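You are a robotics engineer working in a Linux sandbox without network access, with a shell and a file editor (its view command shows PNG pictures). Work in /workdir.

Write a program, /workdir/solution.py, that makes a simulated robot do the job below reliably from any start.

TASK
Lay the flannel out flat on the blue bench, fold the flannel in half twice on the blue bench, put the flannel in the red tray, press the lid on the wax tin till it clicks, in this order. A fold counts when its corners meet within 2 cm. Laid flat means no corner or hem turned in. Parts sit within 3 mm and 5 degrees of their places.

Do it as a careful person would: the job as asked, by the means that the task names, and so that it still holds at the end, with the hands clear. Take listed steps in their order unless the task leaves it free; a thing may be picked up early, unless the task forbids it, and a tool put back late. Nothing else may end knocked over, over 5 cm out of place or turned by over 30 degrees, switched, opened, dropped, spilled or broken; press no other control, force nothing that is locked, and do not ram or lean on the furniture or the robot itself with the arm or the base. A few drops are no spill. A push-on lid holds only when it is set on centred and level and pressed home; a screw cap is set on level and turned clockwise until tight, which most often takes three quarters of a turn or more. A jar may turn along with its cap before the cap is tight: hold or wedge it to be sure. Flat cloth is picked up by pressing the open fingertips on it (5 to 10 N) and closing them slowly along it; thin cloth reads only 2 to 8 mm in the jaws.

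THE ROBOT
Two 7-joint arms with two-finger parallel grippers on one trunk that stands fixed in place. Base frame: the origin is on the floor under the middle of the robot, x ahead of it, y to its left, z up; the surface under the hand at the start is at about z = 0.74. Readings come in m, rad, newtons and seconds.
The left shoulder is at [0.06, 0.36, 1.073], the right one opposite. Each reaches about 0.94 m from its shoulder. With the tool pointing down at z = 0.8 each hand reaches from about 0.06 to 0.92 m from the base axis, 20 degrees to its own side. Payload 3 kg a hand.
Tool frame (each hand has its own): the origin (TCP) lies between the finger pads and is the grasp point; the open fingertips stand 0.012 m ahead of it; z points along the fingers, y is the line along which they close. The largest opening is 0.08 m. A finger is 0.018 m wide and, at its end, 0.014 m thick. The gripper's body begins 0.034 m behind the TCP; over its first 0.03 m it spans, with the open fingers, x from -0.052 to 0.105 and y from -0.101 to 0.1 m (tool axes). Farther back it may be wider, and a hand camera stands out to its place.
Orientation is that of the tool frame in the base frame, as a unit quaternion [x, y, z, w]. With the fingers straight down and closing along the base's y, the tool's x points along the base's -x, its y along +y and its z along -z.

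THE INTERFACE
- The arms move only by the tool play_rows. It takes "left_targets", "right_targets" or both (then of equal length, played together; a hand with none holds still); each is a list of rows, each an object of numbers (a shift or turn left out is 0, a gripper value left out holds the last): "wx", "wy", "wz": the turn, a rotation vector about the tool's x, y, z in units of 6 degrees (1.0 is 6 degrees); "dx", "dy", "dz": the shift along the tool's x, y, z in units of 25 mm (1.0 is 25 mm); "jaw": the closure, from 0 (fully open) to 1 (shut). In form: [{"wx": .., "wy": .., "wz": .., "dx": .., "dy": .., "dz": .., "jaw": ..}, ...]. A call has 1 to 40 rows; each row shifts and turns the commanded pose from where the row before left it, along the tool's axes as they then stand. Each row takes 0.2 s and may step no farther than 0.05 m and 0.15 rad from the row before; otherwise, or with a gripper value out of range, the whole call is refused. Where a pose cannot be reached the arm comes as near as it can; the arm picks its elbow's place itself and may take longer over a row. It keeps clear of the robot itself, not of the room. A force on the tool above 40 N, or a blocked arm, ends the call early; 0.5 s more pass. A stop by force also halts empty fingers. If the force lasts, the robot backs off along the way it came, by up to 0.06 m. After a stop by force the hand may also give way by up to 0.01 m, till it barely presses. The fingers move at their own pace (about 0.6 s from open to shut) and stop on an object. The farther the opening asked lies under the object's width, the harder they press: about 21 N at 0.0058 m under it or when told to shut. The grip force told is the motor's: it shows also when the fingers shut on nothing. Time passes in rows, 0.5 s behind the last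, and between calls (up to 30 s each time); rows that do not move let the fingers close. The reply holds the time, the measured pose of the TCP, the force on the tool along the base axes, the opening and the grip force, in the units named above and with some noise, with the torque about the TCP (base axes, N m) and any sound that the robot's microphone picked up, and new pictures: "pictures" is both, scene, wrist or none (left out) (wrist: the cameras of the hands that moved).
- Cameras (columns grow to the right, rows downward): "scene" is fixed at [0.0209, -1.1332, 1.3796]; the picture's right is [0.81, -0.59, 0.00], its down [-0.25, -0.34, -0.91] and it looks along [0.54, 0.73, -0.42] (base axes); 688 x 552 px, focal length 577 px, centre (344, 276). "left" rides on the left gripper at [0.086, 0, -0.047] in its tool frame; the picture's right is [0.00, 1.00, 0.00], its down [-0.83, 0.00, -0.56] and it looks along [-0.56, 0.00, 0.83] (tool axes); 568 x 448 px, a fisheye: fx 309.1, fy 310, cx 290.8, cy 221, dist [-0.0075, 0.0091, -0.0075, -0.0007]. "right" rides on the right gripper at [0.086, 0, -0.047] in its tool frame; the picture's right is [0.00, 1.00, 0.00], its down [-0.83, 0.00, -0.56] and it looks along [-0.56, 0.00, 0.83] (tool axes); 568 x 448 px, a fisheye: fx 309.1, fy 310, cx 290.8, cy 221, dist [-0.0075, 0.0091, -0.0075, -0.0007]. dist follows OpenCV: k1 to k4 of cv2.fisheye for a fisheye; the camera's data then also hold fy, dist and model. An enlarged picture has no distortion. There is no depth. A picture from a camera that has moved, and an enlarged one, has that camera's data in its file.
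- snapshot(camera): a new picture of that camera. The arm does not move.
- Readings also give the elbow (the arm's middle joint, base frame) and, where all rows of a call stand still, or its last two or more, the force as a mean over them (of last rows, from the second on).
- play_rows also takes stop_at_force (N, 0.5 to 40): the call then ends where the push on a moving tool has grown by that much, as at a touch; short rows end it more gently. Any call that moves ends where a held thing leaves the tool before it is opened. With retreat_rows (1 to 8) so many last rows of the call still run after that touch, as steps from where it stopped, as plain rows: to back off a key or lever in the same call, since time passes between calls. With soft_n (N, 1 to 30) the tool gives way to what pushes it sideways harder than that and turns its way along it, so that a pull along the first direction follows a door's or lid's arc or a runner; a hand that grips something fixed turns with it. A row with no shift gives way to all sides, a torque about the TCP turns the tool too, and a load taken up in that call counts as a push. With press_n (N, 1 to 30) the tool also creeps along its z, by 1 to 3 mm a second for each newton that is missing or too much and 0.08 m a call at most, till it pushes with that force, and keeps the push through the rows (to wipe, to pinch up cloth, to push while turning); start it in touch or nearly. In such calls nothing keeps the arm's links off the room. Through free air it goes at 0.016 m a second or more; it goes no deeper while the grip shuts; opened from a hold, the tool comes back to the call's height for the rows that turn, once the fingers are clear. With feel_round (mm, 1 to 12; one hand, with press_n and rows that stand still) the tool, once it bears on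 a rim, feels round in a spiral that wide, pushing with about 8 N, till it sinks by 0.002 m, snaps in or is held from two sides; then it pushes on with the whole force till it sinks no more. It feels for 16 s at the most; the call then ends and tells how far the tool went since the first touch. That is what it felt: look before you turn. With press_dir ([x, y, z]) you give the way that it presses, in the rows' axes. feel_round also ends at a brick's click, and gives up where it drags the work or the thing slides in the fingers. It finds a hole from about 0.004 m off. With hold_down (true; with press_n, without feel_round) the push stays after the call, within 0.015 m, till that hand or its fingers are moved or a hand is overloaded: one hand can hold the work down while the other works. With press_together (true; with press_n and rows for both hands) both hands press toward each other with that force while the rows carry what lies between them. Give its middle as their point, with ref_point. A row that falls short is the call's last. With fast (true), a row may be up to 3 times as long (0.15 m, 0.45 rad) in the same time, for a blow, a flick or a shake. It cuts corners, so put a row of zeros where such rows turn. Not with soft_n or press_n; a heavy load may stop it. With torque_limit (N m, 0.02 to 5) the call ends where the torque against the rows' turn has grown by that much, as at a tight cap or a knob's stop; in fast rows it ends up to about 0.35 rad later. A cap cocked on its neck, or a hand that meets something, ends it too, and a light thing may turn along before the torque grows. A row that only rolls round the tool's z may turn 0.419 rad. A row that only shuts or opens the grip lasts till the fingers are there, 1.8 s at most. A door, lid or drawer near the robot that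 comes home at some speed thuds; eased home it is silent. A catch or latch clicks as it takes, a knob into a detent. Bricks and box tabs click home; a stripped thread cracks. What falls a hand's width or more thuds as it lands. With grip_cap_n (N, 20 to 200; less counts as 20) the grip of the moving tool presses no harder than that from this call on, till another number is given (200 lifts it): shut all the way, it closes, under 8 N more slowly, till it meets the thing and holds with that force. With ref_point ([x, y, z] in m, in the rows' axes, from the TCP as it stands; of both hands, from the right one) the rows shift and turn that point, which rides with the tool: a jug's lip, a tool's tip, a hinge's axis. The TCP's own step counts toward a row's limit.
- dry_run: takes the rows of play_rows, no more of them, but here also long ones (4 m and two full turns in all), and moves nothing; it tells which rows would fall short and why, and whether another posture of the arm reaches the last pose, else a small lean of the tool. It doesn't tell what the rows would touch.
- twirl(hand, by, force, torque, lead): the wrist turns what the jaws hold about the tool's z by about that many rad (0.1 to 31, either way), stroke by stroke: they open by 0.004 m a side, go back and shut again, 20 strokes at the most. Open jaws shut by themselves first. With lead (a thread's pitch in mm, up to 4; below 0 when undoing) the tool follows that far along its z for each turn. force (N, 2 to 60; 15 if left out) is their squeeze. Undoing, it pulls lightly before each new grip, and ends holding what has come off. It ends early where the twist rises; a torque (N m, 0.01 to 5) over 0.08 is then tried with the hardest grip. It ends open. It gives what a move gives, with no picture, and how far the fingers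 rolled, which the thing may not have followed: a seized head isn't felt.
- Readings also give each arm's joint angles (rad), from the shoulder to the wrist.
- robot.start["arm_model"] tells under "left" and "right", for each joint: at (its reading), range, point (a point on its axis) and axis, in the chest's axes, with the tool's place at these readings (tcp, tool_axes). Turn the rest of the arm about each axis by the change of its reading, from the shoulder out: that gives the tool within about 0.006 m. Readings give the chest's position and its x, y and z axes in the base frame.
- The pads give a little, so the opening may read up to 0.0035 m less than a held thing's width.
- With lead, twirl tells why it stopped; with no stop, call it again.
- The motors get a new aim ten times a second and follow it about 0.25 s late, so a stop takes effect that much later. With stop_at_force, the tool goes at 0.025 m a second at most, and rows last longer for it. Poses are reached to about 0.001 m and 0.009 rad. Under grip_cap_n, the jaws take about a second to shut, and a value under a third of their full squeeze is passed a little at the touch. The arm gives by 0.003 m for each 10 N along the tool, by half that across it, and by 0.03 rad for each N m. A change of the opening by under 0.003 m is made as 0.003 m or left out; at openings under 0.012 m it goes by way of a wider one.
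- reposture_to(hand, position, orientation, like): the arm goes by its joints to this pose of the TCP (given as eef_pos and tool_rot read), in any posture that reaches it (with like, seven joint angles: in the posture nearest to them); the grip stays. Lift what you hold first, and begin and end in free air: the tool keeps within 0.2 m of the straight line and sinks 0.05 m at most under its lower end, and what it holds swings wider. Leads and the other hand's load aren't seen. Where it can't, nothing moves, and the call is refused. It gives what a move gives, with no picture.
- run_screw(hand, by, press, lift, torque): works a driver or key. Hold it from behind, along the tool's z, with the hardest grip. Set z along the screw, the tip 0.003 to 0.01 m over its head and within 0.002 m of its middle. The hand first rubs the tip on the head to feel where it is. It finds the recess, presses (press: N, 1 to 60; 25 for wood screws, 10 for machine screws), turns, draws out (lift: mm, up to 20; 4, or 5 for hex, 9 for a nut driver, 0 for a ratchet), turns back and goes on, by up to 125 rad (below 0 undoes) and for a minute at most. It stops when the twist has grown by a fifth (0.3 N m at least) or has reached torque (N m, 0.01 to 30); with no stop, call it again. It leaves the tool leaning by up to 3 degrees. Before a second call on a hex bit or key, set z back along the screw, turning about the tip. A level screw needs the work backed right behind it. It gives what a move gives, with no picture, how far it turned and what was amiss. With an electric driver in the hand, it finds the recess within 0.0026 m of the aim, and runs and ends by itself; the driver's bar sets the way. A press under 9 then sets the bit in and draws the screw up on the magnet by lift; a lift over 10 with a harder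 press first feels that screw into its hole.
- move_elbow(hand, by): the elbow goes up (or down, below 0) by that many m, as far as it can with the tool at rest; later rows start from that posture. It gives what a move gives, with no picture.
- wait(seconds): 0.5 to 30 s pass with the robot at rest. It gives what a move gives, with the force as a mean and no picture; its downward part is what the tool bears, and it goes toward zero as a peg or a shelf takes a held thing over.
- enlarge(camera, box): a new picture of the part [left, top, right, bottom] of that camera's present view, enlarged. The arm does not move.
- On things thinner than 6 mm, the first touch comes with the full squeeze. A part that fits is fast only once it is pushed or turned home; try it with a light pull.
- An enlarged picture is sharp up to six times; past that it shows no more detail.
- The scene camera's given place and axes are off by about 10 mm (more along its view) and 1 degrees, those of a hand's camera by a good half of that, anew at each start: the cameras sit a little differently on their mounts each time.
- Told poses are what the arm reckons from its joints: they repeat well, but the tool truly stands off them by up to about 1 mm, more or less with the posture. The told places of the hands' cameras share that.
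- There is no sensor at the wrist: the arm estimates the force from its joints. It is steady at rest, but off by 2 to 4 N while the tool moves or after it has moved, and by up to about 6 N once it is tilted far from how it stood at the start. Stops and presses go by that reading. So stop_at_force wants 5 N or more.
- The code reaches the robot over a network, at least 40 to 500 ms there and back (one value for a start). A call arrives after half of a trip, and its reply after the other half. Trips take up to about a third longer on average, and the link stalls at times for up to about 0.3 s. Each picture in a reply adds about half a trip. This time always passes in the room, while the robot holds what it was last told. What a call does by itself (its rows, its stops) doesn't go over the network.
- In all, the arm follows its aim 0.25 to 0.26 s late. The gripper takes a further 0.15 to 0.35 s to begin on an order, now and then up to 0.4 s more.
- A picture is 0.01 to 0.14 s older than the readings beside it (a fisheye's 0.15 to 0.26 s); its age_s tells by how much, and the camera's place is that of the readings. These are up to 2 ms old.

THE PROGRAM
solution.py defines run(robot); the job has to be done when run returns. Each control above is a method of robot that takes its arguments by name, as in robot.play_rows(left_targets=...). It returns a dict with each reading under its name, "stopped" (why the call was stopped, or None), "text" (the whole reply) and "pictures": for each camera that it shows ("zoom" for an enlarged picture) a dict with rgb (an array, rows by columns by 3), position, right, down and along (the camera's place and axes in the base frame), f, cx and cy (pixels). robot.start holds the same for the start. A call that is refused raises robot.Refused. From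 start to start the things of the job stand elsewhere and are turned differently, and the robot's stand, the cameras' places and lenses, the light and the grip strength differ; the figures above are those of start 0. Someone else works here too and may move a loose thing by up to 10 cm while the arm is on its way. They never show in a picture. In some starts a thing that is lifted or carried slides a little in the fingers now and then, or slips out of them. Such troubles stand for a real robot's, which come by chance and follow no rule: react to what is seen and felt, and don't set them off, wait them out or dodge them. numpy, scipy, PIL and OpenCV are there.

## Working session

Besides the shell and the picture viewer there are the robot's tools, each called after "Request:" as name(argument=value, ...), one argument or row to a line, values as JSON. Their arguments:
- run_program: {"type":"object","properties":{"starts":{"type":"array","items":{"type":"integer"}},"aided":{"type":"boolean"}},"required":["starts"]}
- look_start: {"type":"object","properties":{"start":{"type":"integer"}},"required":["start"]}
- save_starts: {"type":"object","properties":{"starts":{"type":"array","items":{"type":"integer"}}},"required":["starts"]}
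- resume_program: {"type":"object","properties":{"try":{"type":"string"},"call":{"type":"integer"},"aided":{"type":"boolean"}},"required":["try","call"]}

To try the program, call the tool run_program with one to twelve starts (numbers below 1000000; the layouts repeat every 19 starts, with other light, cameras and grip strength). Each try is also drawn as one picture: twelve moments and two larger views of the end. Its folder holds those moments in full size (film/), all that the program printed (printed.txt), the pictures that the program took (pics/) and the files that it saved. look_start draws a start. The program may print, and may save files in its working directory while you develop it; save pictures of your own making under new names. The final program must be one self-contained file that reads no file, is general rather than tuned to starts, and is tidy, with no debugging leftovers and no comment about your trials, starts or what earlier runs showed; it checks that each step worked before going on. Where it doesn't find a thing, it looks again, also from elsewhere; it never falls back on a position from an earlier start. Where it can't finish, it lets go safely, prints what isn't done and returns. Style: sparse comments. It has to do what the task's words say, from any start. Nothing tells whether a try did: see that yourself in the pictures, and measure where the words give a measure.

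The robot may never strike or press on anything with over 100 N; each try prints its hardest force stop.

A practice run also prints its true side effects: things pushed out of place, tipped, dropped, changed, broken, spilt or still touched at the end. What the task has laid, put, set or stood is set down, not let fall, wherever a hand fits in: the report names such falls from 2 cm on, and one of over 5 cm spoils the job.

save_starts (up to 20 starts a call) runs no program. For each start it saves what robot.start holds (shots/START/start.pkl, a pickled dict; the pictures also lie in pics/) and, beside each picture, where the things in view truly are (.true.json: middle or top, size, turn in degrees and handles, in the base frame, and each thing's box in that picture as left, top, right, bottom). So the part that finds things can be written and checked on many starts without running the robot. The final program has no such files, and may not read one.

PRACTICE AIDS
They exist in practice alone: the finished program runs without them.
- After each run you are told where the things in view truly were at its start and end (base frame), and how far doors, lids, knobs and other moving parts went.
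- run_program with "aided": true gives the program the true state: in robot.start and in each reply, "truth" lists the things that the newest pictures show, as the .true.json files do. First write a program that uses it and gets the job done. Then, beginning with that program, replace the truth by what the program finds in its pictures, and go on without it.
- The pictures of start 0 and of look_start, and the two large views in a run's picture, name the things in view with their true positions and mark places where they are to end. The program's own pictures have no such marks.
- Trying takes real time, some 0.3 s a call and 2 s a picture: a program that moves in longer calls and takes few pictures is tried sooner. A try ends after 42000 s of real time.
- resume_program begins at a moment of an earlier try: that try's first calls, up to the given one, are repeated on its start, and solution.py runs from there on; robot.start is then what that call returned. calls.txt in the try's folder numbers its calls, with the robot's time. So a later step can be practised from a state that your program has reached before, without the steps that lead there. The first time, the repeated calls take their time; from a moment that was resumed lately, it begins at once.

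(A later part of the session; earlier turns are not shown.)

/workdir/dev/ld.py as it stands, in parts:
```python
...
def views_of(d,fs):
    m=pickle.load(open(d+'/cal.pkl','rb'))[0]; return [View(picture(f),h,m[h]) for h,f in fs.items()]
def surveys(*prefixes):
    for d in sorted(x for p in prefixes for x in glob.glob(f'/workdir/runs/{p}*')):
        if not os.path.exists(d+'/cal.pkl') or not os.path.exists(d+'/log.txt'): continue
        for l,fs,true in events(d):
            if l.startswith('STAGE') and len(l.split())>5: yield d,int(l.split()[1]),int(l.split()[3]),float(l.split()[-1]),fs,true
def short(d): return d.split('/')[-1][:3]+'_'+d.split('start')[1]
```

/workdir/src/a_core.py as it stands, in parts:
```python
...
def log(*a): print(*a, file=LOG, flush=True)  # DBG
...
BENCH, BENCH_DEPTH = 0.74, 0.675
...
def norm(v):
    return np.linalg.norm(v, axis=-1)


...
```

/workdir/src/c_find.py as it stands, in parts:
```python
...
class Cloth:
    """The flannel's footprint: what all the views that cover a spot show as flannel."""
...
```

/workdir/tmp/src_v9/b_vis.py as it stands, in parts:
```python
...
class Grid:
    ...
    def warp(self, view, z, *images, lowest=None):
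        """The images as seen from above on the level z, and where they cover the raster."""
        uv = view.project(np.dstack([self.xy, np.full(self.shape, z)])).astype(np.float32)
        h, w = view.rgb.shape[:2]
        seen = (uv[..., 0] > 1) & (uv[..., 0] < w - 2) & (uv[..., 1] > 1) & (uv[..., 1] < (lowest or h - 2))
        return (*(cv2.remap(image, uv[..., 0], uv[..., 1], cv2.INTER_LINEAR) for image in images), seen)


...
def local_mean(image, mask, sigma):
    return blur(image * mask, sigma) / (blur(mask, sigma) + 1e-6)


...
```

View /workdir/tmp/m.png

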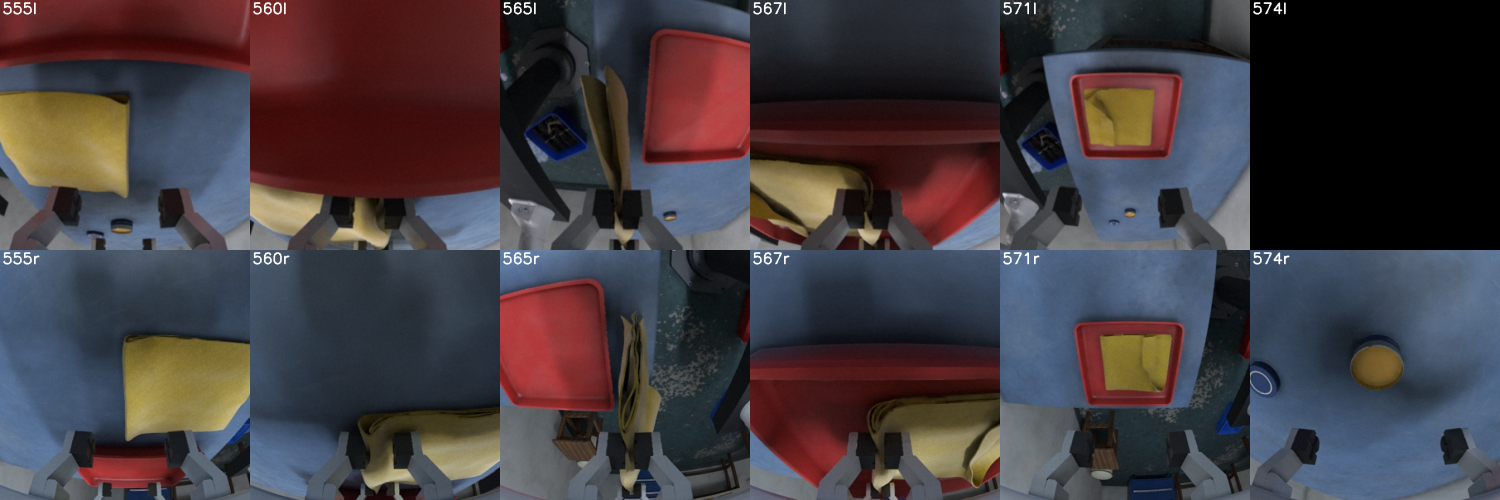

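```bash
cd /workdir; python3 -c "
import cv2,numpy as np
p='runs/055_start109/pics/%s.png'
a=cv2.resize(cv2.imread(p%'571_left')[120:290,185:355],None,fx=3,fy=3,interpolation=cv2.INTER_CUBIC)
b=cv2.resize(cv2.imread(p%'571_right')[110:280,200:370],None,fx=3,fy=3,interpolation=cv2.INTER_CUBIC)
c=cv2.resize(cv2.imread(p%'567_right')[193:448,313:568],None,fx=2,fy=2,interpolation=cv2.INTER_CUBIC)
cv2.imwrite('tmp/m.png',np.hstack([a,b,c]))"; grep -E "^#(50[6-9]|51[0-2]) " runs/055_start109/log.txt | cut -c1-230; for s in 95 97 98 99 101 103 104 107 111; do echo -n "$s "; grep -A4 "^CREASE" runs/055_start$s/log.txt | grep -m1 TRUE | cut -c1-130; done
```

```text
#506 play_rows t=1058.8 real=13.2 stop=None l:[  0.6047   0.0023   0.7629 -88.3814  -0.0848] F[1.5, 0.9, 1.1] w0.0047 g23.5 r:[ 0.6086 -0.1295  0.7637 91.7024  0.007 ] F[0.1, 1.0, 0.4] w0.0055 g23.9
#507 play_rows t=1061.4 real=26.8 stop=None l:[  0.5041  -0.0015   0.9435 -88.3814  -0.0848] F[-0.2, 1.0, -0.1] w0.0043 g23.1 r:[ 0.5074 -0.132   0.944  91.7024  0.007 ] F[0.0, 0.7, -0.8] w0.0055 g23.8
#508 play_rows t=1063.9 real=25.3 stop=None l:[  0.4425   0.2473   0.9445 -89.9069   0.2382] F[1.7, -0.4, -1.1] w0.0043 g23.5 r:[ 0.4436  0.1164  0.9438 89.6763 -0.017 ] F[0.2, 0.6, 0.6] w0.0055 g23.3 [-1.8  0.6  2.   2.7 -0.6  0.
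#509 play_rows t=1068.5 real=49.0 stop=None l:[  0.6448   0.2458   0.7705 -90.1576   0.0893] F[-0.5, -0.9, 1.1] w0.0047 g23.6 r:[ 0.645   0.1173  0.7711 90.1661 -0.0723] F[-1.4, 1.8, 0.8] w0.0055 g23.8
#510 play_rows t=1069.4 real=12.1 stop=None l:[  0.645    0.2467   0.7706 -90.1662  -0.0726] F[-0.4, -0.6, 1.1] w0.0047 g23.8 r:[ 0.6452  0.1168  0.771  90.1661 -0.0723] F[-1.3, 2.3, 1.1] w0.0055 g24.0 [-0.6  0.9  0.8  2.  -0.8  0
#511 play_rows t=1073.0 real=43.2 stop=None l:[  0.658    0.2471   0.7702 -90.1662  -0.0726] F[-0.2, -0.2, 0.8] w0.03 g0.0 r:[ 0.6573  0.1177  0.7711 90.1744 -0.2342] F[-1.6, -0.3, 0.1] w0.03 g0.0
#512 play_rows t=1074.9 real=19.4 stop=None l:[  0.6793   0.2464   0.7627 -90.1618   0.0083] F[0.5, -0.3, 0.7] w0.03 g0.1 r:[ 0.6789  0.1177  0.7636 90.1578  0.0898] F[-0.9, 0.1, 3.0] w0.03 g0.0
95     TRUE [[0.287, 0.196, 0.781], [0.286, 0.199, 0.774], [0.293, 0.197, 0.775], [0.295, 0.204, 0.777]] 0.06 0.947
97     TRUE [[0.336, 0.145, 0.775], [0.335, 0.148, 0.779], [0.348, 0.147, 0.776], [0.338, 0.148, 0.775]] 0.06 0.947
98     TRUE [[0.42, 0.124, 0.783], [0.439, 0.107, 0.775], [0.437, 0.103, 0.772], [0.436, 0.109, 0.773]] 0.06 0.944
99     TRUE [[0.284, 0.165, 0.784], [0.298, 0.162, 0.779], [0.294, 0.155, 0.773], [0.285, 0.161, 0.775]] 0.07 0.949
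101     TRUE [[0.386, 0.15, 0.778], [0.403, 0.155, 0.775], [0.396, 0.155, 0.771], [0.392, 0.157, 0.77]] 0.05 0.946
103     TRUE [[0.382, 0.154, 0.78], [0.397, 0.158, 0.776], [0.39, 0.152, 0.776], [0.386, 0.159, 0.776]] 0.05 0.946
104     TRUE [[0.392, 0.151, 0.776], [0.405, 0.153, 0.776], [0.388, 0.149, 0.779], [0.391, 0.153, 0.774]] 0.06 0.947
107     TRUE [[0.392, 0.152, 0.776], [0.395, 0.154, 0.778], [0.387, 0.135, 0.792], [0.39, 0.147, 0.775]] 0.05 0.945
111     TRUE [[0.419, -0.106, 0.775], [0.42, -0.105, 0.775], [0.438, -0.105, 0.783], [0.416, -0.103, 0.781]] 0.07 0.944
```

View /workdir/tmp/m.png

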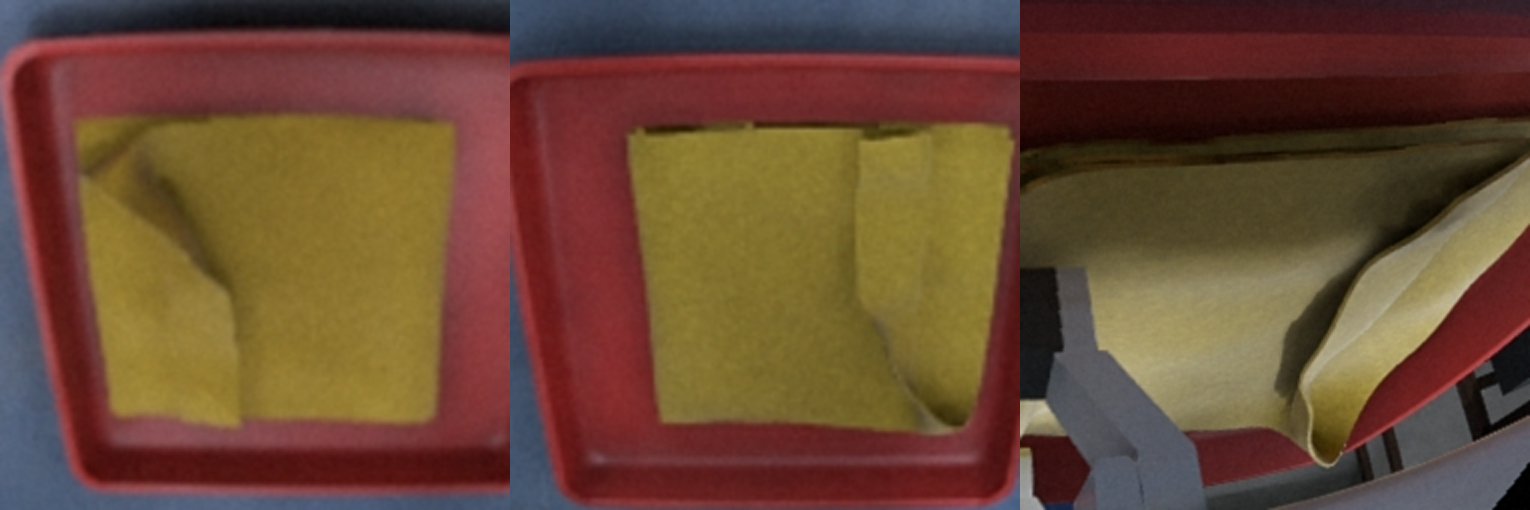

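```bash
cd /workdir/dev; cat > qr.py <<'EOF'
from ld import *
R=[]
for d,st,call,area,fs,true in surveys(*sys.argv[1:]):
    if len(fs)<2 or true is None or not (st>=1 or (0.23<area<0.29 and max(norm(a-b) for a in true for b in true)<0.1)): continue
    c=Cloth(views_of(d,fs),BENCH+0.002*max(st+1,3 if st>0 else 4)); inner=c.depth>0.010; out=[]
    for v in c.views:
        light,_=c.grid.warp(v,c.z,np.log(v.rgb[...,:2].sum(2,dtype=np.float32)+20))
        ok=c.depth>0.006; e=abs(local_mean(light,ok,1.5)-local_mean(light,ok,5))[inner]
        out.append(np.sort(e)[-100])
    j=norm(true[:,None]-true[None])+np.eye(4)
    gap=j.min(1).max() if st==1 else max(norm(a-b) for a in true for b in true)
    R.append((st==1,max(out),'%s st%d @%d gap %.0f ztop %.0f  %s'%(short(d),st,call,gap*1e3,true[:,2].max()*1e3-740,np.round(np.array(out)*1e3))))
for r in sorted(R): print(r[2])
EOF
timeout 560 python3 qr.py 046 055 | awk '{printf "%s%s", $0, (NR%2? "   ||   ":"\n")}'
```

```text
055_98 st2 @284 gap 11 ztop 10  [20. 18.]   ||   055_107 st2 @368 gap 11 ztop 9  [18. 20.]
055_95 st2 @358 gap 15 ztop 6  [19. 20.]   ||   055_109 st2 @495 gap 18 ztop 8  [18. 21.]
055_103 st3 @103 gap 9 ztop 10  [18. 21.]   ||   046_94 st2 @309 gap 15 ztop 10  [17. 21.]
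055_95 st3 @378 gap 8 ztop 11  [18. 21.]   ||   055_101 st3 @203 gap 16 ztop 13  [22. 18.]
055_107 st2 @145 gap 14 ztop 4  [20. 22.]   ||   055_103 st2 @83 gap 12 ztop 6  [19. 22.]
055_99 st2 @382 gap 14 ztop 7  [22. 20.]   ||   055_101 st2 @183 gap 17 ztop 10  [22. 17.]
046_80 st2 @313 gap 19 ztop 5  [23. 22.]   ||   046_76 st2 @288 gap 15 ztop 11  [22. 23.]
055_109 st-1 @236 gap 11 ztop 5  [23. 20.]   ||   055_95 st-1 @137 gap 14 ztop 8  [23. 23.]
046_92 st3 @136 gap 13 ztop 16  [23. 20.]   ||   055_104 st2 @150 gap 17 ztop 5  [23. 19.]
055_99 st3 @403 gap 11 ztop 13  [24. 22.]   ||   046_82 st2 @90 gap 10 ztop 8  [24. 22.]
046_79 st2 @264 gap 17 ztop 10  [21. 24.]   ||   055_104 st3 @170 gap 7 ztop 10  [24. 19.]
046_79 st3 @284 gap 10 ztop 14  [23. 25.]   ||   055_111 st2 @488 gap 18 ztop 14  [25. 24.]
046_92 st2 @115 gap 17 ztop 11  [25. 21.]   ||   055_111 st2 @339 gap 18 ztop 7  [26. 25.]
055_97 st3 @168 gap 10 ztop 12  [27. 20.]   ||   046_76 st3 @308 gap 10 ztop 15  [21. 27.]
046_88 st3 @227 gap 9 ztop 12  [22. 28.]   ||   046_88 st2 @206 gap 16 ztop 5  [23. 28.]
055_97 st2 @148 gap 14 ztop 6  [28. 20.]   ||   055_98 st3 @304 gap 16 ztop 17  [23. 35.]
055_107 st-1 @158 gap 14 ztop 5  [22. 41.]   ||   055_111 st-1 @508 gap 87 ztop 36  [92. 75.]
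055_109 st3 @515 gap 71 ztop 21  [110.  71.]   ||   055_107 st-1 @388 gap 20 ztop 13  [122.  33.]
046_82 st-1 @110 gap 83 ztop 37  [ 98. 180.]   ||   046_80 st1 @285 gap 5 ztop 5  [21. 21.]
055_95 st1 @331 gap 4 ztop 4  [20. 22.]   ||   055_109 st1 @469 gap 18 ztop 17  [21. 22.]
055_98 st1 @257 gap 9 ztop 8  [22. 21.]   ||   055_107 st1 @342 gap 5 ztop 3  [22. 22.]
055_109 st1 @209 gap 8 ztop 2  [20. 22.]   ||   046_94 st1 @274 gap 7 ztop 7  [18. 23.]
055_101 st1 @157 gap 7 ztop 7  [23. 19.]   ||   046_78 st1 @250 gap 18 ztop 16  [23. 17.]
046_94 st1 @197 gap 5 ztop 6  [19. 23.]   ||   055_107 st1 @119 gap 8 ztop 9  [21. 23.]
055_103 st1 @57 gap 6 ztop 4  [21. 24.]   ||   046_76 st1 @260 gap 9 ztop 9  [23. 24.]
046_93 st1 @210 gap 11 ztop 11  [24. 22.]   ||   055_95 st1 @201 gap 14 ztop 9  [21. 25.]
046_93 st1 @274 gap 14 ztop 9  [25. 21.]   ||   046_92 st1 @87 gap 8 ztop 11  [25. 22.]
055_109 st1 @149 gap 12 ztop 3  [26. 25.]   ||   055_104 st1 @124 gap 5 ztop 4  [26. 19.]
046_82 st1 @63 gap 4 ztop 8  [26. 26.]   ||   055_97 st1 @121 gap 4 ztop 2  [27. 19.]
046_90 st1 @296 gap 9 ztop 8  [27. 24.]   ||   055_111 st1 @313 gap 11 ztop 12  [27. 25.]
055_99 st1 @353 gap 7 ztop 4  [27. 25.]   ||   046_88 st1 @179 gap 4 ztop 5  [24. 31.]
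055_111 st1 @462 gap 11 ztop 12  [32. 40.]   ||   055_109 st1 @373 gap 22 ztop 7  [25. 46.]
055_95 st1 @110 gap 8 ztop 4  [55. 30.]   ||   046_79 st1 @236 gap 23 ztop 13  [37. 71.]
046_80 st1 @130 gap 16 ztop 9  [27. 83.]   ||   055_99 st1 @244 gap 19 ztop 14  [27. 93.]
```

```bash
cd /workdir; for r in 95:137 109:236 107:388 111:508 109:433 113:169; do s=${r%:*}; c=${r#*:}; echo "== $r"; grep -B8 "^STAGE -1 call $c " runs/055_start$s/log.txt | grep -E "SHAPE [12]|TRUE" | cut -c1-125; done; echo; grep -hE "^SHAPE 2" runs/055*/log.txt | awk '{for(i=1;i<=NF;i++) if($i=="area" && $(i+1)>0.235 && $(i+1)<0.275) print}' | cut -c8-100 | uniq | awk '{for(i=1;i<=NF;i++) if($i=="stray" && $(i+1)<0.012) print}'
```

```text
== 95:137
    TRUE [[0.317, -0.08, 0.742], [0.317, -0.077, 0.741], [0.331, -0.08, 0.741], [0.321, -0.077, 0.748]] 0.26 0.762
SHAPE 2 off [ 0.005  -0.0038 -0.0002  0.0014] stray 0.0083 blunt 0.0105 skew 0.0110 area 0.253 [[0.317, -0.078], [0.487, -0.0
SHAPE 1 off [-0.16   -0.0038 -0.1652  0.0014] stray 0.0083 blunt 0.0105 skew 0.0110 area 0.253 [[0.317, -0.078], [0.487, -0.0
== 109:236
    TRUE [[0.48, -0.166, 0.745], [0.478, -0.158, 0.744], [0.48, -0.159, 0.743], [0.487, -0.159, 0.741]] 0.26 0.759
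SHAPE 2 off [ 0.0026 -0.0037  0.0022  0.0048] stray 0.0088 blunt 0.0110 skew 0.0142 area 0.256 [[0.478, -0.163], [0.645, -0.1
SHAPE 1 off [-0.1624 -0.0037 -0.1628  0.0048] stray 0.0088 blunt 0.0110 skew 0.0142 area 0.256 [[0.478, -0.163], [0.645, -0.1
== 107:388
    TRUE [[0.453, 0.143, 0.75], [0.454, 0.144, 0.748], [0.468, 0.13, 0.753], [0.451, 0.141, 0.753]] 0.28 0.765
SHAPE 2 off [0.0133 0.0039 0.0008 0.0035] stray 0.0101 blunt 0.0115 skew 0.0019 area 0.268 [[0.448, 0.311], [0.451, 0.132], [
SHAPE 2 off [0.0133 0.0039 0.0008 0.0035] stray 0.0101 blunt 0.0115 skew 0.0019 area 0.268 [[0.448, 0.311], [0.451, 0.132], [
== 111:508
    TRUE [[0.398, 0.102, 0.756], [0.399, 0.101, 0.753], [0.372, 0.173, 0.775], [0.375, 0.181, 0.776]] 0.28 0.776
SHAPE 2 off [ 0.0058 -0.0008  0.0145  0.0074] stray 0.0148 blunt 0.0133 skew 0.0186 area 0.270 [[0.393, 0.103], [0.563, 0.093
SHAPE 2 off [ 0.0058 -0.0008  0.0145  0.0074] stray 0.0148 blunt 0.0133 skew 0.0186 area 0.270 [[0.393, 0.103], [0.563, 0.093
== 109:433
    TRUE [[0.451, -0.301, 0.741], [0.435, 0.034, 0.741], [0.435, 0.05, 0.741], [0.435, -0.28, 0.756]] 0.52 0.756
SHAPE 1 off [ 0.0052  0.0013  0.0152 -0.0031] stray 0.0136 blunt 0.0174 skew 0.0001 area 0.516 [[0.595, -0.291], [0.599, 0.04
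== 113:169
    TRUE [[0.287, -0.164, 0.744], [0.292, -0.13, 0.744], [0.314, 0.172, 0.741], [0.313, 0.167, 0.753]] 0.5 0.767
SHAPE 1 off [-0.0019 -0.0009  0.0065 -0.0077] stray 0.0109 blunt 0.0148 skew 0.0026 area 0.492 [[0.443, -0.173], [0.474, 0.15

 off [ 0.0056 -0.0045  0.0005  0.0003] stray 0.0049 blunt 0.0077 skew 0.0129 area 0.253 [[0.4
 off [ 0.0085 -0.0004  0.001   0.0029] stray 0.0047 blunt 0.0061 skew 0.0049 area 0.261 [[0.4
 off [ 0.0041 -0.0027  0.0037  0.0011] stray 0.0048 blunt 0.0072 skew 0.0113 area 0.256 [[0.4
 off [0.0071 0.0006 0.0028 0.0019] stray 0.0032 blunt 0.0047 skew 0.0049 area 0.262 [[0.447, 
 off [ 0.0052 -0.0055  0.0026  0.0036] stray 0.0039 blunt 0.0059 skew 0.0074 area 0.256 [[0.4
 off [ 0.0049 -0.0008  0.0036  0.0047] stray 0.0040 blunt 0.0057 skew 0.0041 area 0.262 [[0.4
 off [ 0.0034 -0.0026  0.0031  0.0019] stray 0.0041 blunt 0.0057 skew 0.0067 area 0.257 [[0.4
 off [ 0.0025 -0.0038  0.0028  0.0032] stray 0.0033 blunt 0.0051 skew 0.0088 area 0.256 [[0.4
 off [0.0133 0.0039 0.0008 0.0035] stray 0.0101 blunt 0.0115 skew 0.0019 area 0.268 [[0.448, 
 off [ 0.0026 -0.0037  0.0022  0.0048] stray 0.0088 blunt 0.0110 skew 0.0142 area 0.256 [[0.4
 off [ 0.005  -0.0051  0.0026  0.0015] stray 0.0026 blunt 0.0040 skew 0.0064 area 0.255 [[0.4
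 off [ 0.0049 -0.0027  0.0008  0.0034] stray 0.0022 blunt 0.0035 skew 0.0004 area 0.258 [[0.4
 off [ 0.0038 -0.0029  0.0021 -0.001 ] stray 0.0050 blunt 0.0072 skew 0.0093 area 0.254 [[0.3
 off [ 0.0037 -0.0052  0.0017  0.0048] stray 0.0044 blunt 0.0054 skew 0.0076 area 0.255 [[0.3
 off [ 0.005  -0.0038 -0.0002  0.0014] stray 0.0083 blunt 0.0105 skew 0.0110 area 0.253 [[0.3
 off [ 0.0033 -0.0037  0.0013  0.0004] stray 0.0040 blunt 0.0059 skew 0.0061 area 0.253 [[0.3
 off [0.0067 0.0003 0.0038 0.0034] stray 0.0045 blunt 0.0057 skew 0.0062 area 0.263 [[0.35, 0
 off [ 0.0034 -0.0056  0.0013  0.0022] stray 0.0045 blunt 0.0066 skew 0.0079 area 0.253 [[0.3
 off [ 0.0059 -0.001   0.002   0.0011] stray 0.0035 blunt 0.0053 skew 0.0027 area 0.258 [[0.3
 off [ 0.0028 -0.0066  0.0003 -0.0007] stray 0.0032 blunt 0.0047 skew 0.0116 area 0.249 [[0.4
 off [ 0.0094 -0.001  -0.0004  0.0066] stray 0.0050 blunt 0.0075 skew 0.0051 area 0.263 [[0.4
 off [ 0.0019 -0.0037 -0.0013  0.0002] stray 0.0043 blunt 0.0063 skew 0.0105 area 0.250 [[0.3
 off [ 0.008  -0.0011  0.      0.0052] stray 0.0032 blunt 0.0048 skew 0.0009 area 0.261 [[0.3
```

```bash
cd /workdir; awk '/^STAGE 2 call 339/{f=1} /^STAGE -1 call 360/{f=0} f' runs/055_start111/log.txt | grep -vE "TORQUE|TRAY" | cut -c1-260 | sed -n 1,32p
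```

```text
STAGE 2 call 339 area 0.25
#340 play_rows t=692.8 real=8.3 stop=None l:[ 0.4003  0.1995  1.1393 -0.229   0.229 ] F[-0.6, -0.4, -0.8] w0.045 g0.0 r:[ 0.4002 -0.4     1.141  -0.1151 -0.2294] F[0.1, -1.0, 0.3] w0.0453 g0.0 [-0.2 -0.7  0.5  2.4  0.3  1.3  0.1] [-0.6 -0.8  0.4  2.5  0.3  1.4
    TRUE [[0.361, -0.148, 0.746], [0.362, -0.146, 0.744], [0.377, -0.151, 0.741], [0.362, -0.144, 0.747]] 0.26 0.759
#341 dry 30 every row is in reach
STATE 19 call 341 area 0.25 [(95, 1.7, 0.21, (160, 161)), (116, 2.1, 0.59, False), (97, 2.2, 0.35, (155, 165)), (96, 1.4, 0.2, (164, 160))]
HOLD stow [ 0.5236 -0.0609] 1.998506137555296 0 6
#342 play_rows t=697.0 real=9.4 stop=None l:[  0.52     0.0066   0.8384 -87.8202  -0.2   ] F[-0.8, 0.0, 0.6] w0.045 g0.0 r:[ 0.5255 -0.1276  0.8389 91.9549 -0.1396] F[-0.1, 0.4, -0.2] w0.0453 g0.0 [ 0.   0.5  0.6  2.1 -0.4  0.5 -0.6] [-0.2  0.4  0.6  2.3 -0.3 
    TRUE [[0.361, -0.148, 0.746], [0.362, -0.146, 0.744], [0.377, -0.151, 0.741], [0.362, -0.144, 0.747]] 0.26 0.759
#343 play_rows t=698.2 real=4.6 stop=None l:[  0.5217   0.0053   0.7661 -87.8052   0.0536] F[-0.2, -0.2, -0.4] w0.045 g0.0 r:[ 0.5269 -0.127   0.7668 92.428   0.1306] F[0.7, -1.7, 0.0] w0.0453 g0.1
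#344 play_rows t=699.9 real=14.7 stop=stopped in row 3 (right hand): the force on the tool changed by as much as was asked; the commanded pose now lies on the row's line, as far along as t l:[  0.5211   0.0058   0.7559 -88.3015  -0.0915] F[0.1, -0.4, 0.0] w0.0
#345 play_rows t=701.0 real=12.3 stop=None l:[  0.5214   0.0055   0.7553 -88.3136  -0.3352] F[-0.3, 0.3, 6.6] w0.045 g0.5 r:[ 0.5261 -0.1265  0.7577 91.9467  0.025 ] F[1.3, -1.8, 4.8] w0.0453 g0.2
#346 play_rows t=702.2 real=15.3 stop=None l:[  0.5213   0.0055   0.7554 -88.3136  -0.3352] F[-0.2, 0.0, 5.1] w0.045 g0.1 r:[ 0.5261 -0.1265  0.7577 91.9467  0.025 ] F[1.1, -1.9, 4.9] w0.0453 g0.3
#347 play_rows t=704.3 real=23.6 stop=None l:[  0.5095   0.0054   0.7555 -88.0611  -0.1896] F[1.1, 0.6, 4.0] w0.0174 g0.1 r:[ 0.5138 -0.1275  0.7579 91.9292  0.3431] F[1.9, -1.8, 3.6] w0.0174 g1.0
#348 play_rows t=705.1 real=10.7 stop=None l:[  0.5095   0.0054   0.7555 -88.0611  -0.1896] F[1.1, 0.6, 4.3] w0.0174 g0.3 r:[ 0.5138 -0.1275  0.7579 91.9292  0.3431] F[1.7, -1.6, 3.4] w0.0174 g0.2 [ 0.1  0.7  0.5  2.1 -0.6  0.4 -0.5] [-0.1  0.6  0.4  2.3 -0.5 
    TRUE [[0.364, -0.147, 0.746], [0.365, -0.146, 0.744], [0.38, -0.151, 0.741], [0.365, -0.144, 0.747]] 0.25 0.759
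#349 play_rows t=705.9 real=9.9 stop=None l:[  0.5082   0.0057   0.7605 -88.0581  -0.099 ] F[-1.2, -0.4, -0.7] w0.0174 g0.0 r:[ 0.5126 -0.1277  0.7634 91.9676 -0.3837] F[-0.3, -1.6, -1.2] w0.0171 g0.1
#350 play_rows t=706.9 real=10.2 stop=None l:[  0.5079   0.0053   0.7608 -88.0581  -0.099 ] F[-1.1, -0.2, -0.4] w0.009 g0.4 r:[ 0.5125 -0.1276  0.7644 91.9676 -0.3837] F[-0.2, -1.7, -0.8] w0.0102 g0.2
#351 play_rows t=708.7 real=16.8 stop=None l:[  0.508    0.0052   0.7609 -88.0536  -0.0195] F[-1.2, -0.3, -0.2] w0.0045 g18.7 r:[ 0.5126 -0.1276  0.7647 91.9592 -0.2219] F[-0.2, -1.5, -0.2] w0.0054 g22.2
#352 play_rows t=711.1 real=24.3 stop=None l:[  0.4077   0.0028   0.9431 -87.9004  -0.1897] F[-0.6, -0.1, 0.4] w0.0045 g17.9 r:[ 0.4131 -0.1313  0.9437 91.955  -0.1423] F[-0.3, -1.2, -1.2] w0.0054 g22.5
CREASE 0.0045 0.0054 0.0027
#353 play_rows t=712.8 real=18.8 stop=stopped in row 3 (right hand): the arm was blocked; the commanded pose is now the measured one l:[  0.3967   0.0398   0.9424 -88.4353   0.48  ] F[-0.5, -0.7, -0.6] w0.0045 g18.4 r:[ 0.4009 -0.0889  0.9435 91.2992 -0.0103] 
    TRUE [[0.419, -0.106, 0.775], [0.42, -0.105, 0.775], [0.438, -0.105, 0.783], [0.416, -0.103, 0.781]] 0.07 0.944
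MISHAP stopped in row 3 (right hand): the arm was blocked; the commanded pose is now the measured one
STRIP right [ 0.7114 -0.3685] [ 0.4286 -0.0315]
#354 play_rows t=714.1 real=13.3 stop=None l:[  0.3966   0.0405   0.9422 -88.4353   0.48  ] F[0.1, 0.7, -0.1] w0.0447 g0.1 r:[ 0.401  -0.0884  0.9437 91.2993 -0.0085] F[-0.4, -1.2, -0.8] w0.0054 g22.0
#355 play_rows t=717.2 real=27.9 stop=None l:[  0.3614   0.5203   1.0789 -17.196   -0.154 ] F[-1.4, 0.8, -0.3] w0.0447 g0.1 r:[ 0.401  -0.0881  0.9434 91.2993 -0.0085] F[1.0, 0.3, -0.6] w0.0054 g22.2
#356 play_rows t=721.1 real=51.7 stop=None l:[  0.3615   0.5208   1.0791 -17.1738  -0.2557] F[-0.9, -0.1, -0.5] w0.0447 g0.0 r:[ 0.7099 -0.3696  1.201  62.2199 -0.0176] F[0.0, -0.5, -1.0] w0.0051 g22.3
#357 play_rows t=725.4 real=63.3 stop=None l:[  0.3613   0.5211   1.0791 -17.1674  -0.2386] F[-0.7, 0.4, -0.3] w0.0447 g0.1 r:[ 0.4289 -0.0306  0.7693 62.374   0.0888] F[1.0, -0.9, 1.5] w0.0051 g21.7
#358 play_rows t=726.5 real=10.4 stop=None l:[  0.3615   0.5207   1.0791 -17.1674  -0.2386] F[-0.8, 0.3, -0.3] w0.0447 g0.1 r:[ 0.429  -0.0306  0.7692 62.3116  0.1814] F[0.4, 0.0, 0.1] w0.0453 g0.1
#359 play_rows t=731.3 real=18.2 stop=None l:[  0.5716  -0.0497   1.0797 -89.838    0.0809] F[-1.7, -0.4, -0.3] w0.0447 g0.0 r:[ 0.5718 -0.3511  1.0792 89.9998  0.081 ] F[-0.8, -0.8, -1.4] w0.0453 g0.0 [ 0.1  0.4  0.7  1.6 -0.3  1.2 -0.7] [-0.3 -0.1  0.3  2.2 
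    TRUE [[0.485, -0.142, 0.744], [0.529, -0.122, 0.752], [0.514, -0.144, 0.766], [0.437, -0.104, 0.741]] 0.23 0.787
#360 reposture_to t=733.4 real=4.1 stop=None l:[  0.5717  -0.0494   1.0797 -89.6759   0.0808] F[-1.6, 0.3, 0.5] w0.0447 g0.1 r:[ 0.5718 -0.3512  1.0797 89.9998  0.081 ] F[1.5, -1.7, -2.4] w0.0453 g0.1 [ 0.1  0.4  0.7  1.6 -0.3  1.2 -0.7] [-0.7 -0.1  0.7  2.2  
```

```bash
cd /workdir; for s in 95 97 99 111 113; do echo "== $s"; grep -nE "^HOLD|stop=.*(blocked|exceed|above|40)" runs/055_start$s/log.txt | grep -B1 -E "stop=[^N]" | grep -v "^--" | sed -E 's/real=[0-9.]+ //; s/; the commanded pose[^[]*l:/ l:/; s/ +/ /g' | cut -c1-270; done
```

```text
== 95
85:#40 play_rows t=102.0 stop=None l:[ 0.4591 0.0266 0.8389 -71.6085 0.1341] F[0.9, 0.9, -0.6] w0.0443 g0.1 r:[ 0.5374 -0.2111 0.8404 95.8381 0. ] F[-0.3, 2.9, -1.4] w0.0446 g0.0 [-0. 0.4 0.7 2.3 -0.5 0.6 -0.2] [-0.5 0.4 0.8 2.4 -0.5 0.5 -1. ]
106:#54 play_rows t=133.2 stop=stopped in row 2 (right hand): the force on the tool passed its limit at 40 N (the readings are from after the stop) l:[ 0.3946 0.0771 0.7543 -88.8653 -0.0834] F[0.6, 1.2, -0.4] w0.0124 g0.0 r:[ 0.3951 -0.1727 0.7541 78.2321 0.0889] F[1.4,
303:#155 play_rows t=329.2 stop=None l:[ 0.3175 0.0485 0.8404 -63.9135 0. ] F[0.8, 0.6, 0.0] w0.0448 g0.1 r:[ 0.4127 -0.1837 0.8396 108.2988 0.0671] F[-0.3, 2.2, -0.4] w0.0452 g0.0 [-0.2 0.2 1. 2.7 -0.4 0.4 0. ] [-0.4 0.1 0.8 2.7 -0.2 0.3 -1.3]
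317:#163 play_rows t=346.9 stop=stopped in row 7 (left hand): the force on the tool passed its limit at 40 N (the readings are from after the stop) l:[ 0.317 0.0478 0.7545 -64.1078 -0.2549] F[0.9, -0.4, 1.0] w0.0025 g19.4 r:[ 0.4118 -0.1823 0.7539 107.8186 -0.135 ] F[0.
320:#165 play_rows t=348.7 stop=stopped in row 1 (right hand): the force on the tool passed its limit at 40 N (the readings are from after the stop) l:[ 0.3166 0.048 0.7546 -64.1078 -0.2549] F[0.6, -0.1, 1.1] w0.0025 g19.3 r:[ 0.4118 -0.182 0.7538 107.8186 -0.135 ] F[-0
326:#170 play_rows t=356.2 stop=stopped in row 3 (right hand): the force on the tool changed by as much as was asked l:[ 0.5471 0.0285 1.1257 -86.0274 0.3296] F[-1.3, -3.7, -2.6] w0.0023 g18.6 r:[ 0.548 -0.2276 1.1251 86.2738 0.4021] F[0.3, 5.4, -0.8] w0.0025 g20.1
== 97
131:#63 play_rows t=143.5 stop=None l:[ 0.3753 0.0343 0.8407 -90.0813 0.0813] F[-0.7, 0.2, 2.6] w0.0464 g0.0 r:[ 0.3785 -0.2103 0.84 85.5419 -0.162 ] F[-1.3, 0.0, -0.1] w0.0466 g0.0 [ 0. 0.3 0.7 2.5 -0.4 0.4 -0.5] [ 0. -0. 0.4 2.9 0. 0.3 -1.1]
137:#67 play_rows t=149.2 stop=stopped in row 2 (right hand): the force on the tool passed its limit at 40 N (the readings are from after the stop) l:[ 0.3749 0.0339 0.7541 -90.1623 -0.1623] F[0.6, 0.6, 3.8] w0.0442 g0.3 r:[ 0.3778 -0.2097 0.7537 86.1896 -0.2457] F[-0.8
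== 99
208:#110 play_rows t=263.7 stop=None l:[ 0.5496 0.0214 1.1242 -89.1896 -0.1621] F[-0.8, 0.4, -1.7] w0.0023 g19.7 r:[ 0.5509 -0.2196 1.1241 89.3514 -0.4056] F[0.2, 0.3, -1.2] w0.0023 g19.9
209:#111 play_rows t=265.2 stop=stopped in row 3 (left hand): the force on the tool changed by as much as was asked l:[ 0.5497 0.0266 1.125 -89.6758 0.0009] F[0.5, -2.6, -1.7] w0.0023 g19.0 r:[ 0.551 -0.2239 1.1239 89.6756 -0.4054] F[1.4, 4.2, -0.5] w0.0023 g19.3
272:#144 play_rows t=348.5 stop=None l:[ 0.4877 -0.0567 0.8398 -135.5887 -0.2554] F[-1.0, -0.5, -0.3] w0.0 g20.5 r:[ 0.3532 -0.1904 0.8403 44.9227 -0.2994] F[0.1, 0.0, 0.3] w0.0 g14.5 [ 0.2 0.6 0.6 2. -0.5 0.7 -1.3] [ 0.3 -0.1 0.3 2.9 0.1 0.3 -0.3]
278:#148 play_rows t=355.2 stop=stopped in row 3 (right hand): the force on the tool passed its limit at 40 N (the readings are from after the stop) l:[ 0.4895 -0.0581 0.7537 -135.4392 -0.0435] F[-0.3, -0.5, 1.0] w0.0 g20.1 r:[ 0.3538 -0.1914 0.754 45.0279 0.3175] F[1.3
279:#149 play_rows t=356.8 stop=stopped in row 3 (right hand): the force on the tool passed its limit at 40 N (the readings are from after the stop) l:[ 0.4901 -0.0587 0.7539 -135.4392 -0.0435] F[-1.5, 0.0, 0.1] w0.0 g20.8 r:[ 0.3537 -0.1912 0.7541 45.0279 0.3175] F[1.4
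280:#150 play_rows t=358.6 stop=stopped in row 3 (right hand): the force on the tool passed its limit at 40 N (the readings are from after the stop) l:[ 0.4907 -0.059 0.7539 -135.4392 -0.0435] F[-2.0, -1.1, 1.8] w0.0 g20.7 r:[ 0.3535 -0.1913 0.754 45.0279 0.3175] F[1.8,
281:#151 play_rows t=359.9 stop=stopped in row 3 (right hand): the force on the tool passed its limit at 40 N (the readings are from after the stop) l:[ 0.4911 -0.0593 0.7539 -135.4392 -0.0435] F[-1.4, -1.3, 1.9] w0.0 g20.3 r:[ 0.3536 -0.1912 0.7548 45.0281 0.2117] F[1.
282:#152 play_rows t=361.5 stop=stopped in row 3 (right hand): the force on the tool passed its limit at 40 N (the readings are from after the stop) l:[ 0.4913 -0.0596 0.7539 -135.4392 -0.0435] F[-0.8, -0.3, 1.5] w0.0 g20.6 r:[ 0.3535 -0.1909 0.754 45.0279 0.3175] F[1.9
296:HOLD whole (array([ 0.3457, -0.2106]), array([0.1661, 0.9861])) (array([ 0.5755, -0.2158]), array([0.084 , 0.9965])) -91.30831584694857 0.22987479743192646 [-93.5094 81.7495] h 6/7
302:#161 play_rows t=384.8 stop=stopped in row 3 (right hand): the force on the tool passed its limit at 40 N (the readings are from after the stop) l:[ 0.5762 -0.2166 0.754 -184.701 -0.3529] F[-0.2, -0.1, 1.6] w0.0445 g0.2 r:[ 0.3467 -0.2106 0.7542 -9.7556 0.0947] F[-0
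305:#163 play_rows t=387.0 stop=stopped in row 1 (right hand): the force on the tool passed its limit at 40 N (the readings are from after the stop) l:[ 0.5773 -0.2179 0.7541 -184.7008 -0.1286] F[-1.1, 0.1, 1.7] w0.0384 g0.1 r:[ 0.346 -0.2106 0.7542 -9.8695 0.1988] F[0.
306:#164 play_rows t=388.9 stop=stopped in row 3 (right hand): the force on the tool passed its limit at 40 N (the readings are from after the stop) l:[ 0.5778 -0.219 0.7541 -184.7011 -0.2431] F[-1.1, -0.5, 1.4] w0.0384 g0.2 r:[ 0.346 -0.2103 0.7542 -9.7553 0.1992] F[-0
311:#167 play_rows t=393.7 stop=stopped in row 3 (right hand): the force on the tool passed its limit at 40 N (the readings are from after the stop) l:[ 0.5793 -0.2199 0.7541 -184.7006 -0.1239] F[-1.8, -1.2, 0.7] w0.0384 g0.0 r:[ 0.3453 -0.2099 0.7539 -9.8696 0.2087] F[
312:#168 play_rows t=395.9 stop=stopped in row 3 (right hand): the force on the tool passed its limit at 40 N (the readings are from after the stop) l:[ 0.5794 -0.2204 0.7541 -184.7011 -0.2431] F[-1.0, -1.0, 1.4] w0.0384 g0.1 r:[ 0.3457 -0.2099 0.7542 -9.7553 0.1992] F[
313:#169 play_rows t=397.5 stop=stopped in row 3 (right hand): the force on the tool passed its limit at 40 N (the readings are from after the stop) l:[ 0.5806 -0.2211 0.7539 -184.7006 -0.1239] F[-1.1, -1.5, 1.2] w0.0384 g0.0 r:[ 0.3454 -0.2096 0.754 -9.8696 0.2087] F[0
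395:#215 play_rows t=521.1 stop=None l:[ 0.5502 0.0174 1.1243 -93.4862 0.0835] F[-0.6, -1.0, -1.8] w0.0023 g18.8 r:[ 0.5482 -0.2166 1.1245 90.4046 0.4046] F[0.1, 0.0, -0.5] w0.0023 g20.0
396:#216 play_rows t=522.7 stop=stopped in row 4 (right hand): the force on the tool changed by as much as was asked l:[ 0.5497 0.0241 1.1244 -93.7262 0.0678] F[-1.0, -3.4, -0.9] w0.0023 g19.4 r:[ 0.5473 -0.2234 1.124 90.6474 0.2408] F[1.9, 2.2, 0.0] w0.0023 g19.9
409:#224 play_rows t=539.5 stop=None l:[ 0.3784 0.0352 0.7537 -93.2408 0. ] F[-1.6, 1.6, 7.2] w0.0126 g0.0 r:[ 0.3773 -0.2044 0.7537 90.4863 -0.0814] F[-4.3, 2.3, 26.8] w0.0132 g1.1
411:#225 play_rows t=541.5 stop=stopped in row 1 (right hand): the force on the tool passed its limit at 40 N (the readings are from after the stop) l:[ 0.3783 0.0355 0.7542 -93.0787 -0.0788] F[-0.5, 0.2, -0.6] w0.055 g0.1 r:[ 0.3775 -0.2049 0.754 90.4862 -0.1621] F[0.4
479:#261 play_rows t=621.9 stop=None l:[ 0.467 -0.0758 0.8133 -178.6208 -0.4035] F[-1.6, 0.6, -1.5] w0.0032 g19.1 r:[ 0.3186 -0.0796 0.813 1.3797 -0.0533] F[0.9, -1.5, -2.2] w0.0025 g19.5
485:#265 play_rows t=633.8 stop=stopped in row 20 (left hand): the arm was blocked (arm near the other arm) l:[ 0.3759 0.0565 0.7667 -89.8508 -0.1746] F[-0.4, -0.7, 0.1] w0.0032 g18.6 r:[ 0.377 -0.092 0.7667 90.168 -0.0683] F[1.2, 0.1, -0.6] w0.0025 g19.9
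503:#274 play_rows t=654.4 stop=None l:[ 0.3758 0.0602 0.8574 -89.6178 0.763 ] F[-6.8, 17.6, 4.1] w0.0451 g0.1 r:[ 0.4004 -0.0077 0.802 66.4677 1.7244] F[6.9, -18.3, -8.8] w0.0445 g0.0
505:#275 play_rows t=655.3 stop=stopped in row 1 (left hand): the arm was blocked (hand on the other arm) l:[ 0.3758 0.0599 0.857 -89.5275 0.8541] F[-1.5, -0.3, -1.4] w0.0451 g0.1 r:[ 0.3992 -0.0066 0.8016 66.6657 1.5895] F[0.2, -0.6, -0.7] w0.0445 g0.1 [-0.3 0.2 1. 2.7
== 111
160:HOLD hem (array([ 0.6161, -0.272 ]), array([0.9427, 0.3338])) (array([ 0.5557, -0.1119]), array([0.8346, 0.5508])) 20.672812018204866 0.1711616422588499 [-77.2488 88.8243] h 2/5
174:#93 play_rows t=192.3 stop=stopped in row 4 (left hand): the force on the tool changed by as much as was asked l:[ 0.5496 -0.0083 1.1238 -77.4981 0.2681] F[-0.7, -2.9, -1.1] w0.0036 g25.7 r:[ 0.5488 -0.1924 1.1246 88.785 0.4057] F[0.1, 1.1, -0.6] w0.0024 g19.2
333:#175 play_rows t=369.4 stop=None l:[ 0.5491 0.0221 1.1244 -84. 0. ] F[-0.3, -0.9, -0.5] w0.0024 g26.4 r:[ 0.5505 -0.223 1.1246 84.4087 -0.0079] F[0.1, 0.3, -1.2] w0.0024 g19.5
334:#176 play_rows t=370.6 stop=stopped in row 3 (left hand): the force on the tool changed by as much as was asked l:[ 0.5475 0.0262 1.1252 -84. -0.0767] F[-1.1, -3.1, 0.6] w0.0024 g26.3 r:[ 0.5501 -0.2279 1.1247 84.4088 0.0237] F[0.0, 1.9, -0.7] w0.0024 g19.8
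458:#239 play_rows t=496.3 stop=None l:[ 0.4022 -0.0307 0.7659 -82.7815 -0.0962] F[-0.4, -0.3, 0.8] w0.045 g0.0 r:[ 0.4055 -0.2799 0.766 81.2398 0.087 ] F[0.1, -1.1, -1.7] w0.0447 g0.0
459:#240 play_rows t=497.9 stop=stopped in row 3 (right hand): the force on the tool changed by as much as was asked l:[ 0.4029 -0.0315 0.7544 -82.7817 0.0204] F[-0.3, -0.4, -0.3] w0.045 g0.0 r:[ 0.4048 -0.2801 0.7543 81.2399 0.0124] F[-0.8, 0.2, 1.2] w0.0447 g0.0
663:#352 play_rows t=711.1 stop=None l:[ 0.4077 0.0028 0.9431 -87.9004 -0.1897] F[-0.6, -0.1, 0.4] w0.0045 g17.9 r:[ 0.4131 -0.1313 0.9437 91.955 -0.1423] F[-0.3, -1.2, -1.2] w0.0054 g22.5
665:#353 play_rows t=712.8 stop=stopped in row 3 (right hand): the arm was blocked l:[ 0.3967 0.0398 0.9424 -88.4353 0.48 ] F[-0.5, -0.7, -0.6] w0.0045 g18.4 r:[ 0.4009 -0.0889 0.9435 91.2992 -0.0103] F[-0.2, -1.1, -0.1] w0.0054 g20.9 [ 0.1 -0.1 0.7 2.5 0.2 0.6 -1. ] [-
697:#370 play_rows t=751.2 stop=None l:[ 0.5494 -0.0339 1.1243 -87.4075 -0.0718] F[-0.8, 0.0, -0.7] w0.0021 g25.6 r:[ 0.5488 -0.1648 1.1242 92.4322 0.4929] F[1.2, 0.5, -0.5] w0.0021 g26.5
698:#371 play_rows t=753.2 stop=stopped in row 7 (left hand): the force on the tool changed by as much as was asked l:[ 0.5482 -0.0131 1.1247 -87.4072 -0.0792] F[0.2, -4.3, -0.9] w0.0021 g25.8 r:[ 0.5487 -0.1862 1.1242 92.9985 0.4778] F[0.3, 3.1, 0.4] w0.0021 g26.1
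== 113
109:#52 play_rows t=129.4 stop=None l:[ 0.4334 0.0134 0.84 -120.0979 -0.0993] F[0.3, 0.4, 1.7] w0.0444 g0.1 r:[ 0.5738 -0.2305 0.8403 90.1621 0.0002] F[-0.9, -0.9, 0.4] w0.0448 g0.1 [-0.2 0.5 0.9 2.3 -0.7 0.6 -0.9] [-0.3 0.4 0.5 2.3 -0.4 0.5 -1.1]
123:#61 play_rows t=156.7 stop=stopped in row 13 (left hand): the force on the tool changed by as much as was asked l:[ 0.5506 0.0767 1.1237 -149.8716 -0.2212] F[0.3, -2.6, 0.3] w0.0022 g19.2 r:[ 0.5511 -0.2766 1.124 60.4138 -0.1404] F[0.4, 3.3, -0.7] w0.0026 g20.0
228:#116 play_rows t=277.7 stop=None l:[ 0.5475 0.0222 1.1243 -88.3794 0.0799] F[1.6, 2.2, 0.8] w0.0022 g20.1 r:[ 0.5491 -0.2234 1.1243 88.5409 0.3262] F[0.2, 0.6, 0.1] w0.0022 g19.4
229:#117 play_rows t=279.0 stop=stopped in row 3 (right hand): the force on the tool changed by as much as was asked l:[ 0.5475 0.0265 1.124 -88.3795 0.2419] F[-0.2, -1.3, 0.7] w0.0022 g19.3 r:[ 0.5491 -0.2267 1.1247 88.5408 0.2462] F[0.8, 2.6, -0.3] w0.0022 g19.8
297:#151 play_rows t=368.8 stop=None l:[ 0.4664 0.1339 0.8401 -92.1066 0.0765] F[-0.1, 2.5, 0.6] w0.0385 g0.1 r:[ 0.4557 -0.1684 0.8406 87.8932 -0.003 ] F[0.3, -0.5, -0.5] w0.0374 g0.1 [ 0.6 0.2 -0.1 2.5 0.1 0.4 -1.1] [-1.6 -0.3 2.1 2.6 0.7 0.5 -1.6]
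301:#154 play_rows t=373.0 stop=stopped in row 3 (left hand): the force on the tool passed its limit at 40 N (the readings are from after the stop) l:[ 0.4678 0.1334 0.7535 -91.9448 0.0028] F[-0.4, 1.0, 5.6] w0.0355 g0.0 r:[ 0.4561 -0.169 0.7541 88.3795 -0.1598] F[0.6, 
495:#253 play_rows t=610.9 stop=None l:[ 0.4312 0.0707 0.7603 -106.6727 0.3208] F[0.4, 1.1, -0.4] w0.0133 g0.1 r:[ 0.3929 -0.093 0.7626 66.8401 0. ] F[0.8, 0.9, 0.2] w0.0126 g0.4
496:#254 play_rows t=612.3 stop=stopped in row 2 (right hand): the force on the tool changed by as much as was asked l:[ 0.4309 0.0703 0.7563 -106.6728 -0.1604] F[0.6, 0.0, 1.6] w0.0133 g0.3 r:[ 0.3933 -0.0924 0.757 66.8401 0. ] F[-0.3, 0.8, 2.7] w0.0126 g0.6
576:#295 play_rows t=699.2 stop=None l:[ 0.4403 0.1084 0.7618 -99.4936 0.1615] F[0.6, 1.3, 0.5] w0.0126 g0.0 r:[ 0.3848 -0.1302 0.7611 72.9144 0.0922] F[-0.5, 0.0, 0.5] w0.0126 g0.1
577:#296 play_rows t=700.6 stop=stopped in row 2 (right hand): the force on the tool changed by as much as was asked l:[ 0.4402 0.1084 0.7546 -99.4936 0.1615] F[0.1, 1.5, 0.9] w0.0126 g0.2 r:[ 0.3851 -0.1303 0.7548 72.9144 0.0922] F[-0.4, 0.1, 1.1] w0.0126 g0.0
642:#330 play_rows t=785.7 stop=None l:[ 0.4088 0.1264 0.7771 -103.8985 -0.2709] F[0.2, -0.8, 1.1] w0.0022 g19.5 r:[ 0.3434 -0.1007 0.7772 74.7262 0.2781] F[0.4, -0.2, 0.0] w0.0022 g19.4
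644:#332 play_rows t=790.3 stop=stopped in row 3 (right hand): the force on the tool changed by as much as was asked l:[ 0.5481 0.023 1.1253 -87.5685 0.1723] F[-0.8, -0.6, -0.2] w0.0022 g19.0 r:[ 0.5506 -0.2231 1.1235 90.4058 -0.3251] F[-1.5, 2.7, -0.2] w0.0022 g19.6
731:#379 play_rows t=897.3 stop=None l:[ 0.4406 0.1098 0.7598 -101.4454 0.0887] F[-0.5, 0.7, -0.5] w0.0133 g0.0 r:[ 0.3827 -0.1335 0.7625 61.8488 -0.1771] F[-0.4, -0.2, 1.0] w0.0133 g0.0
732:#380 play_rows t=899.1 stop=stopped in row 2 (left hand): the force on the tool changed by as much as was asked l:[ 0.4401 0.1095 0.7547 -101.4454 0.0887] F[0.0, 0.9, -0.3] w0.0133 g0.0 r:[ 0.3829 -0.1329 0.7544 61.849 -0.0589] F[0.0, -0.1, 0.6] w0.0133 g0.0
```

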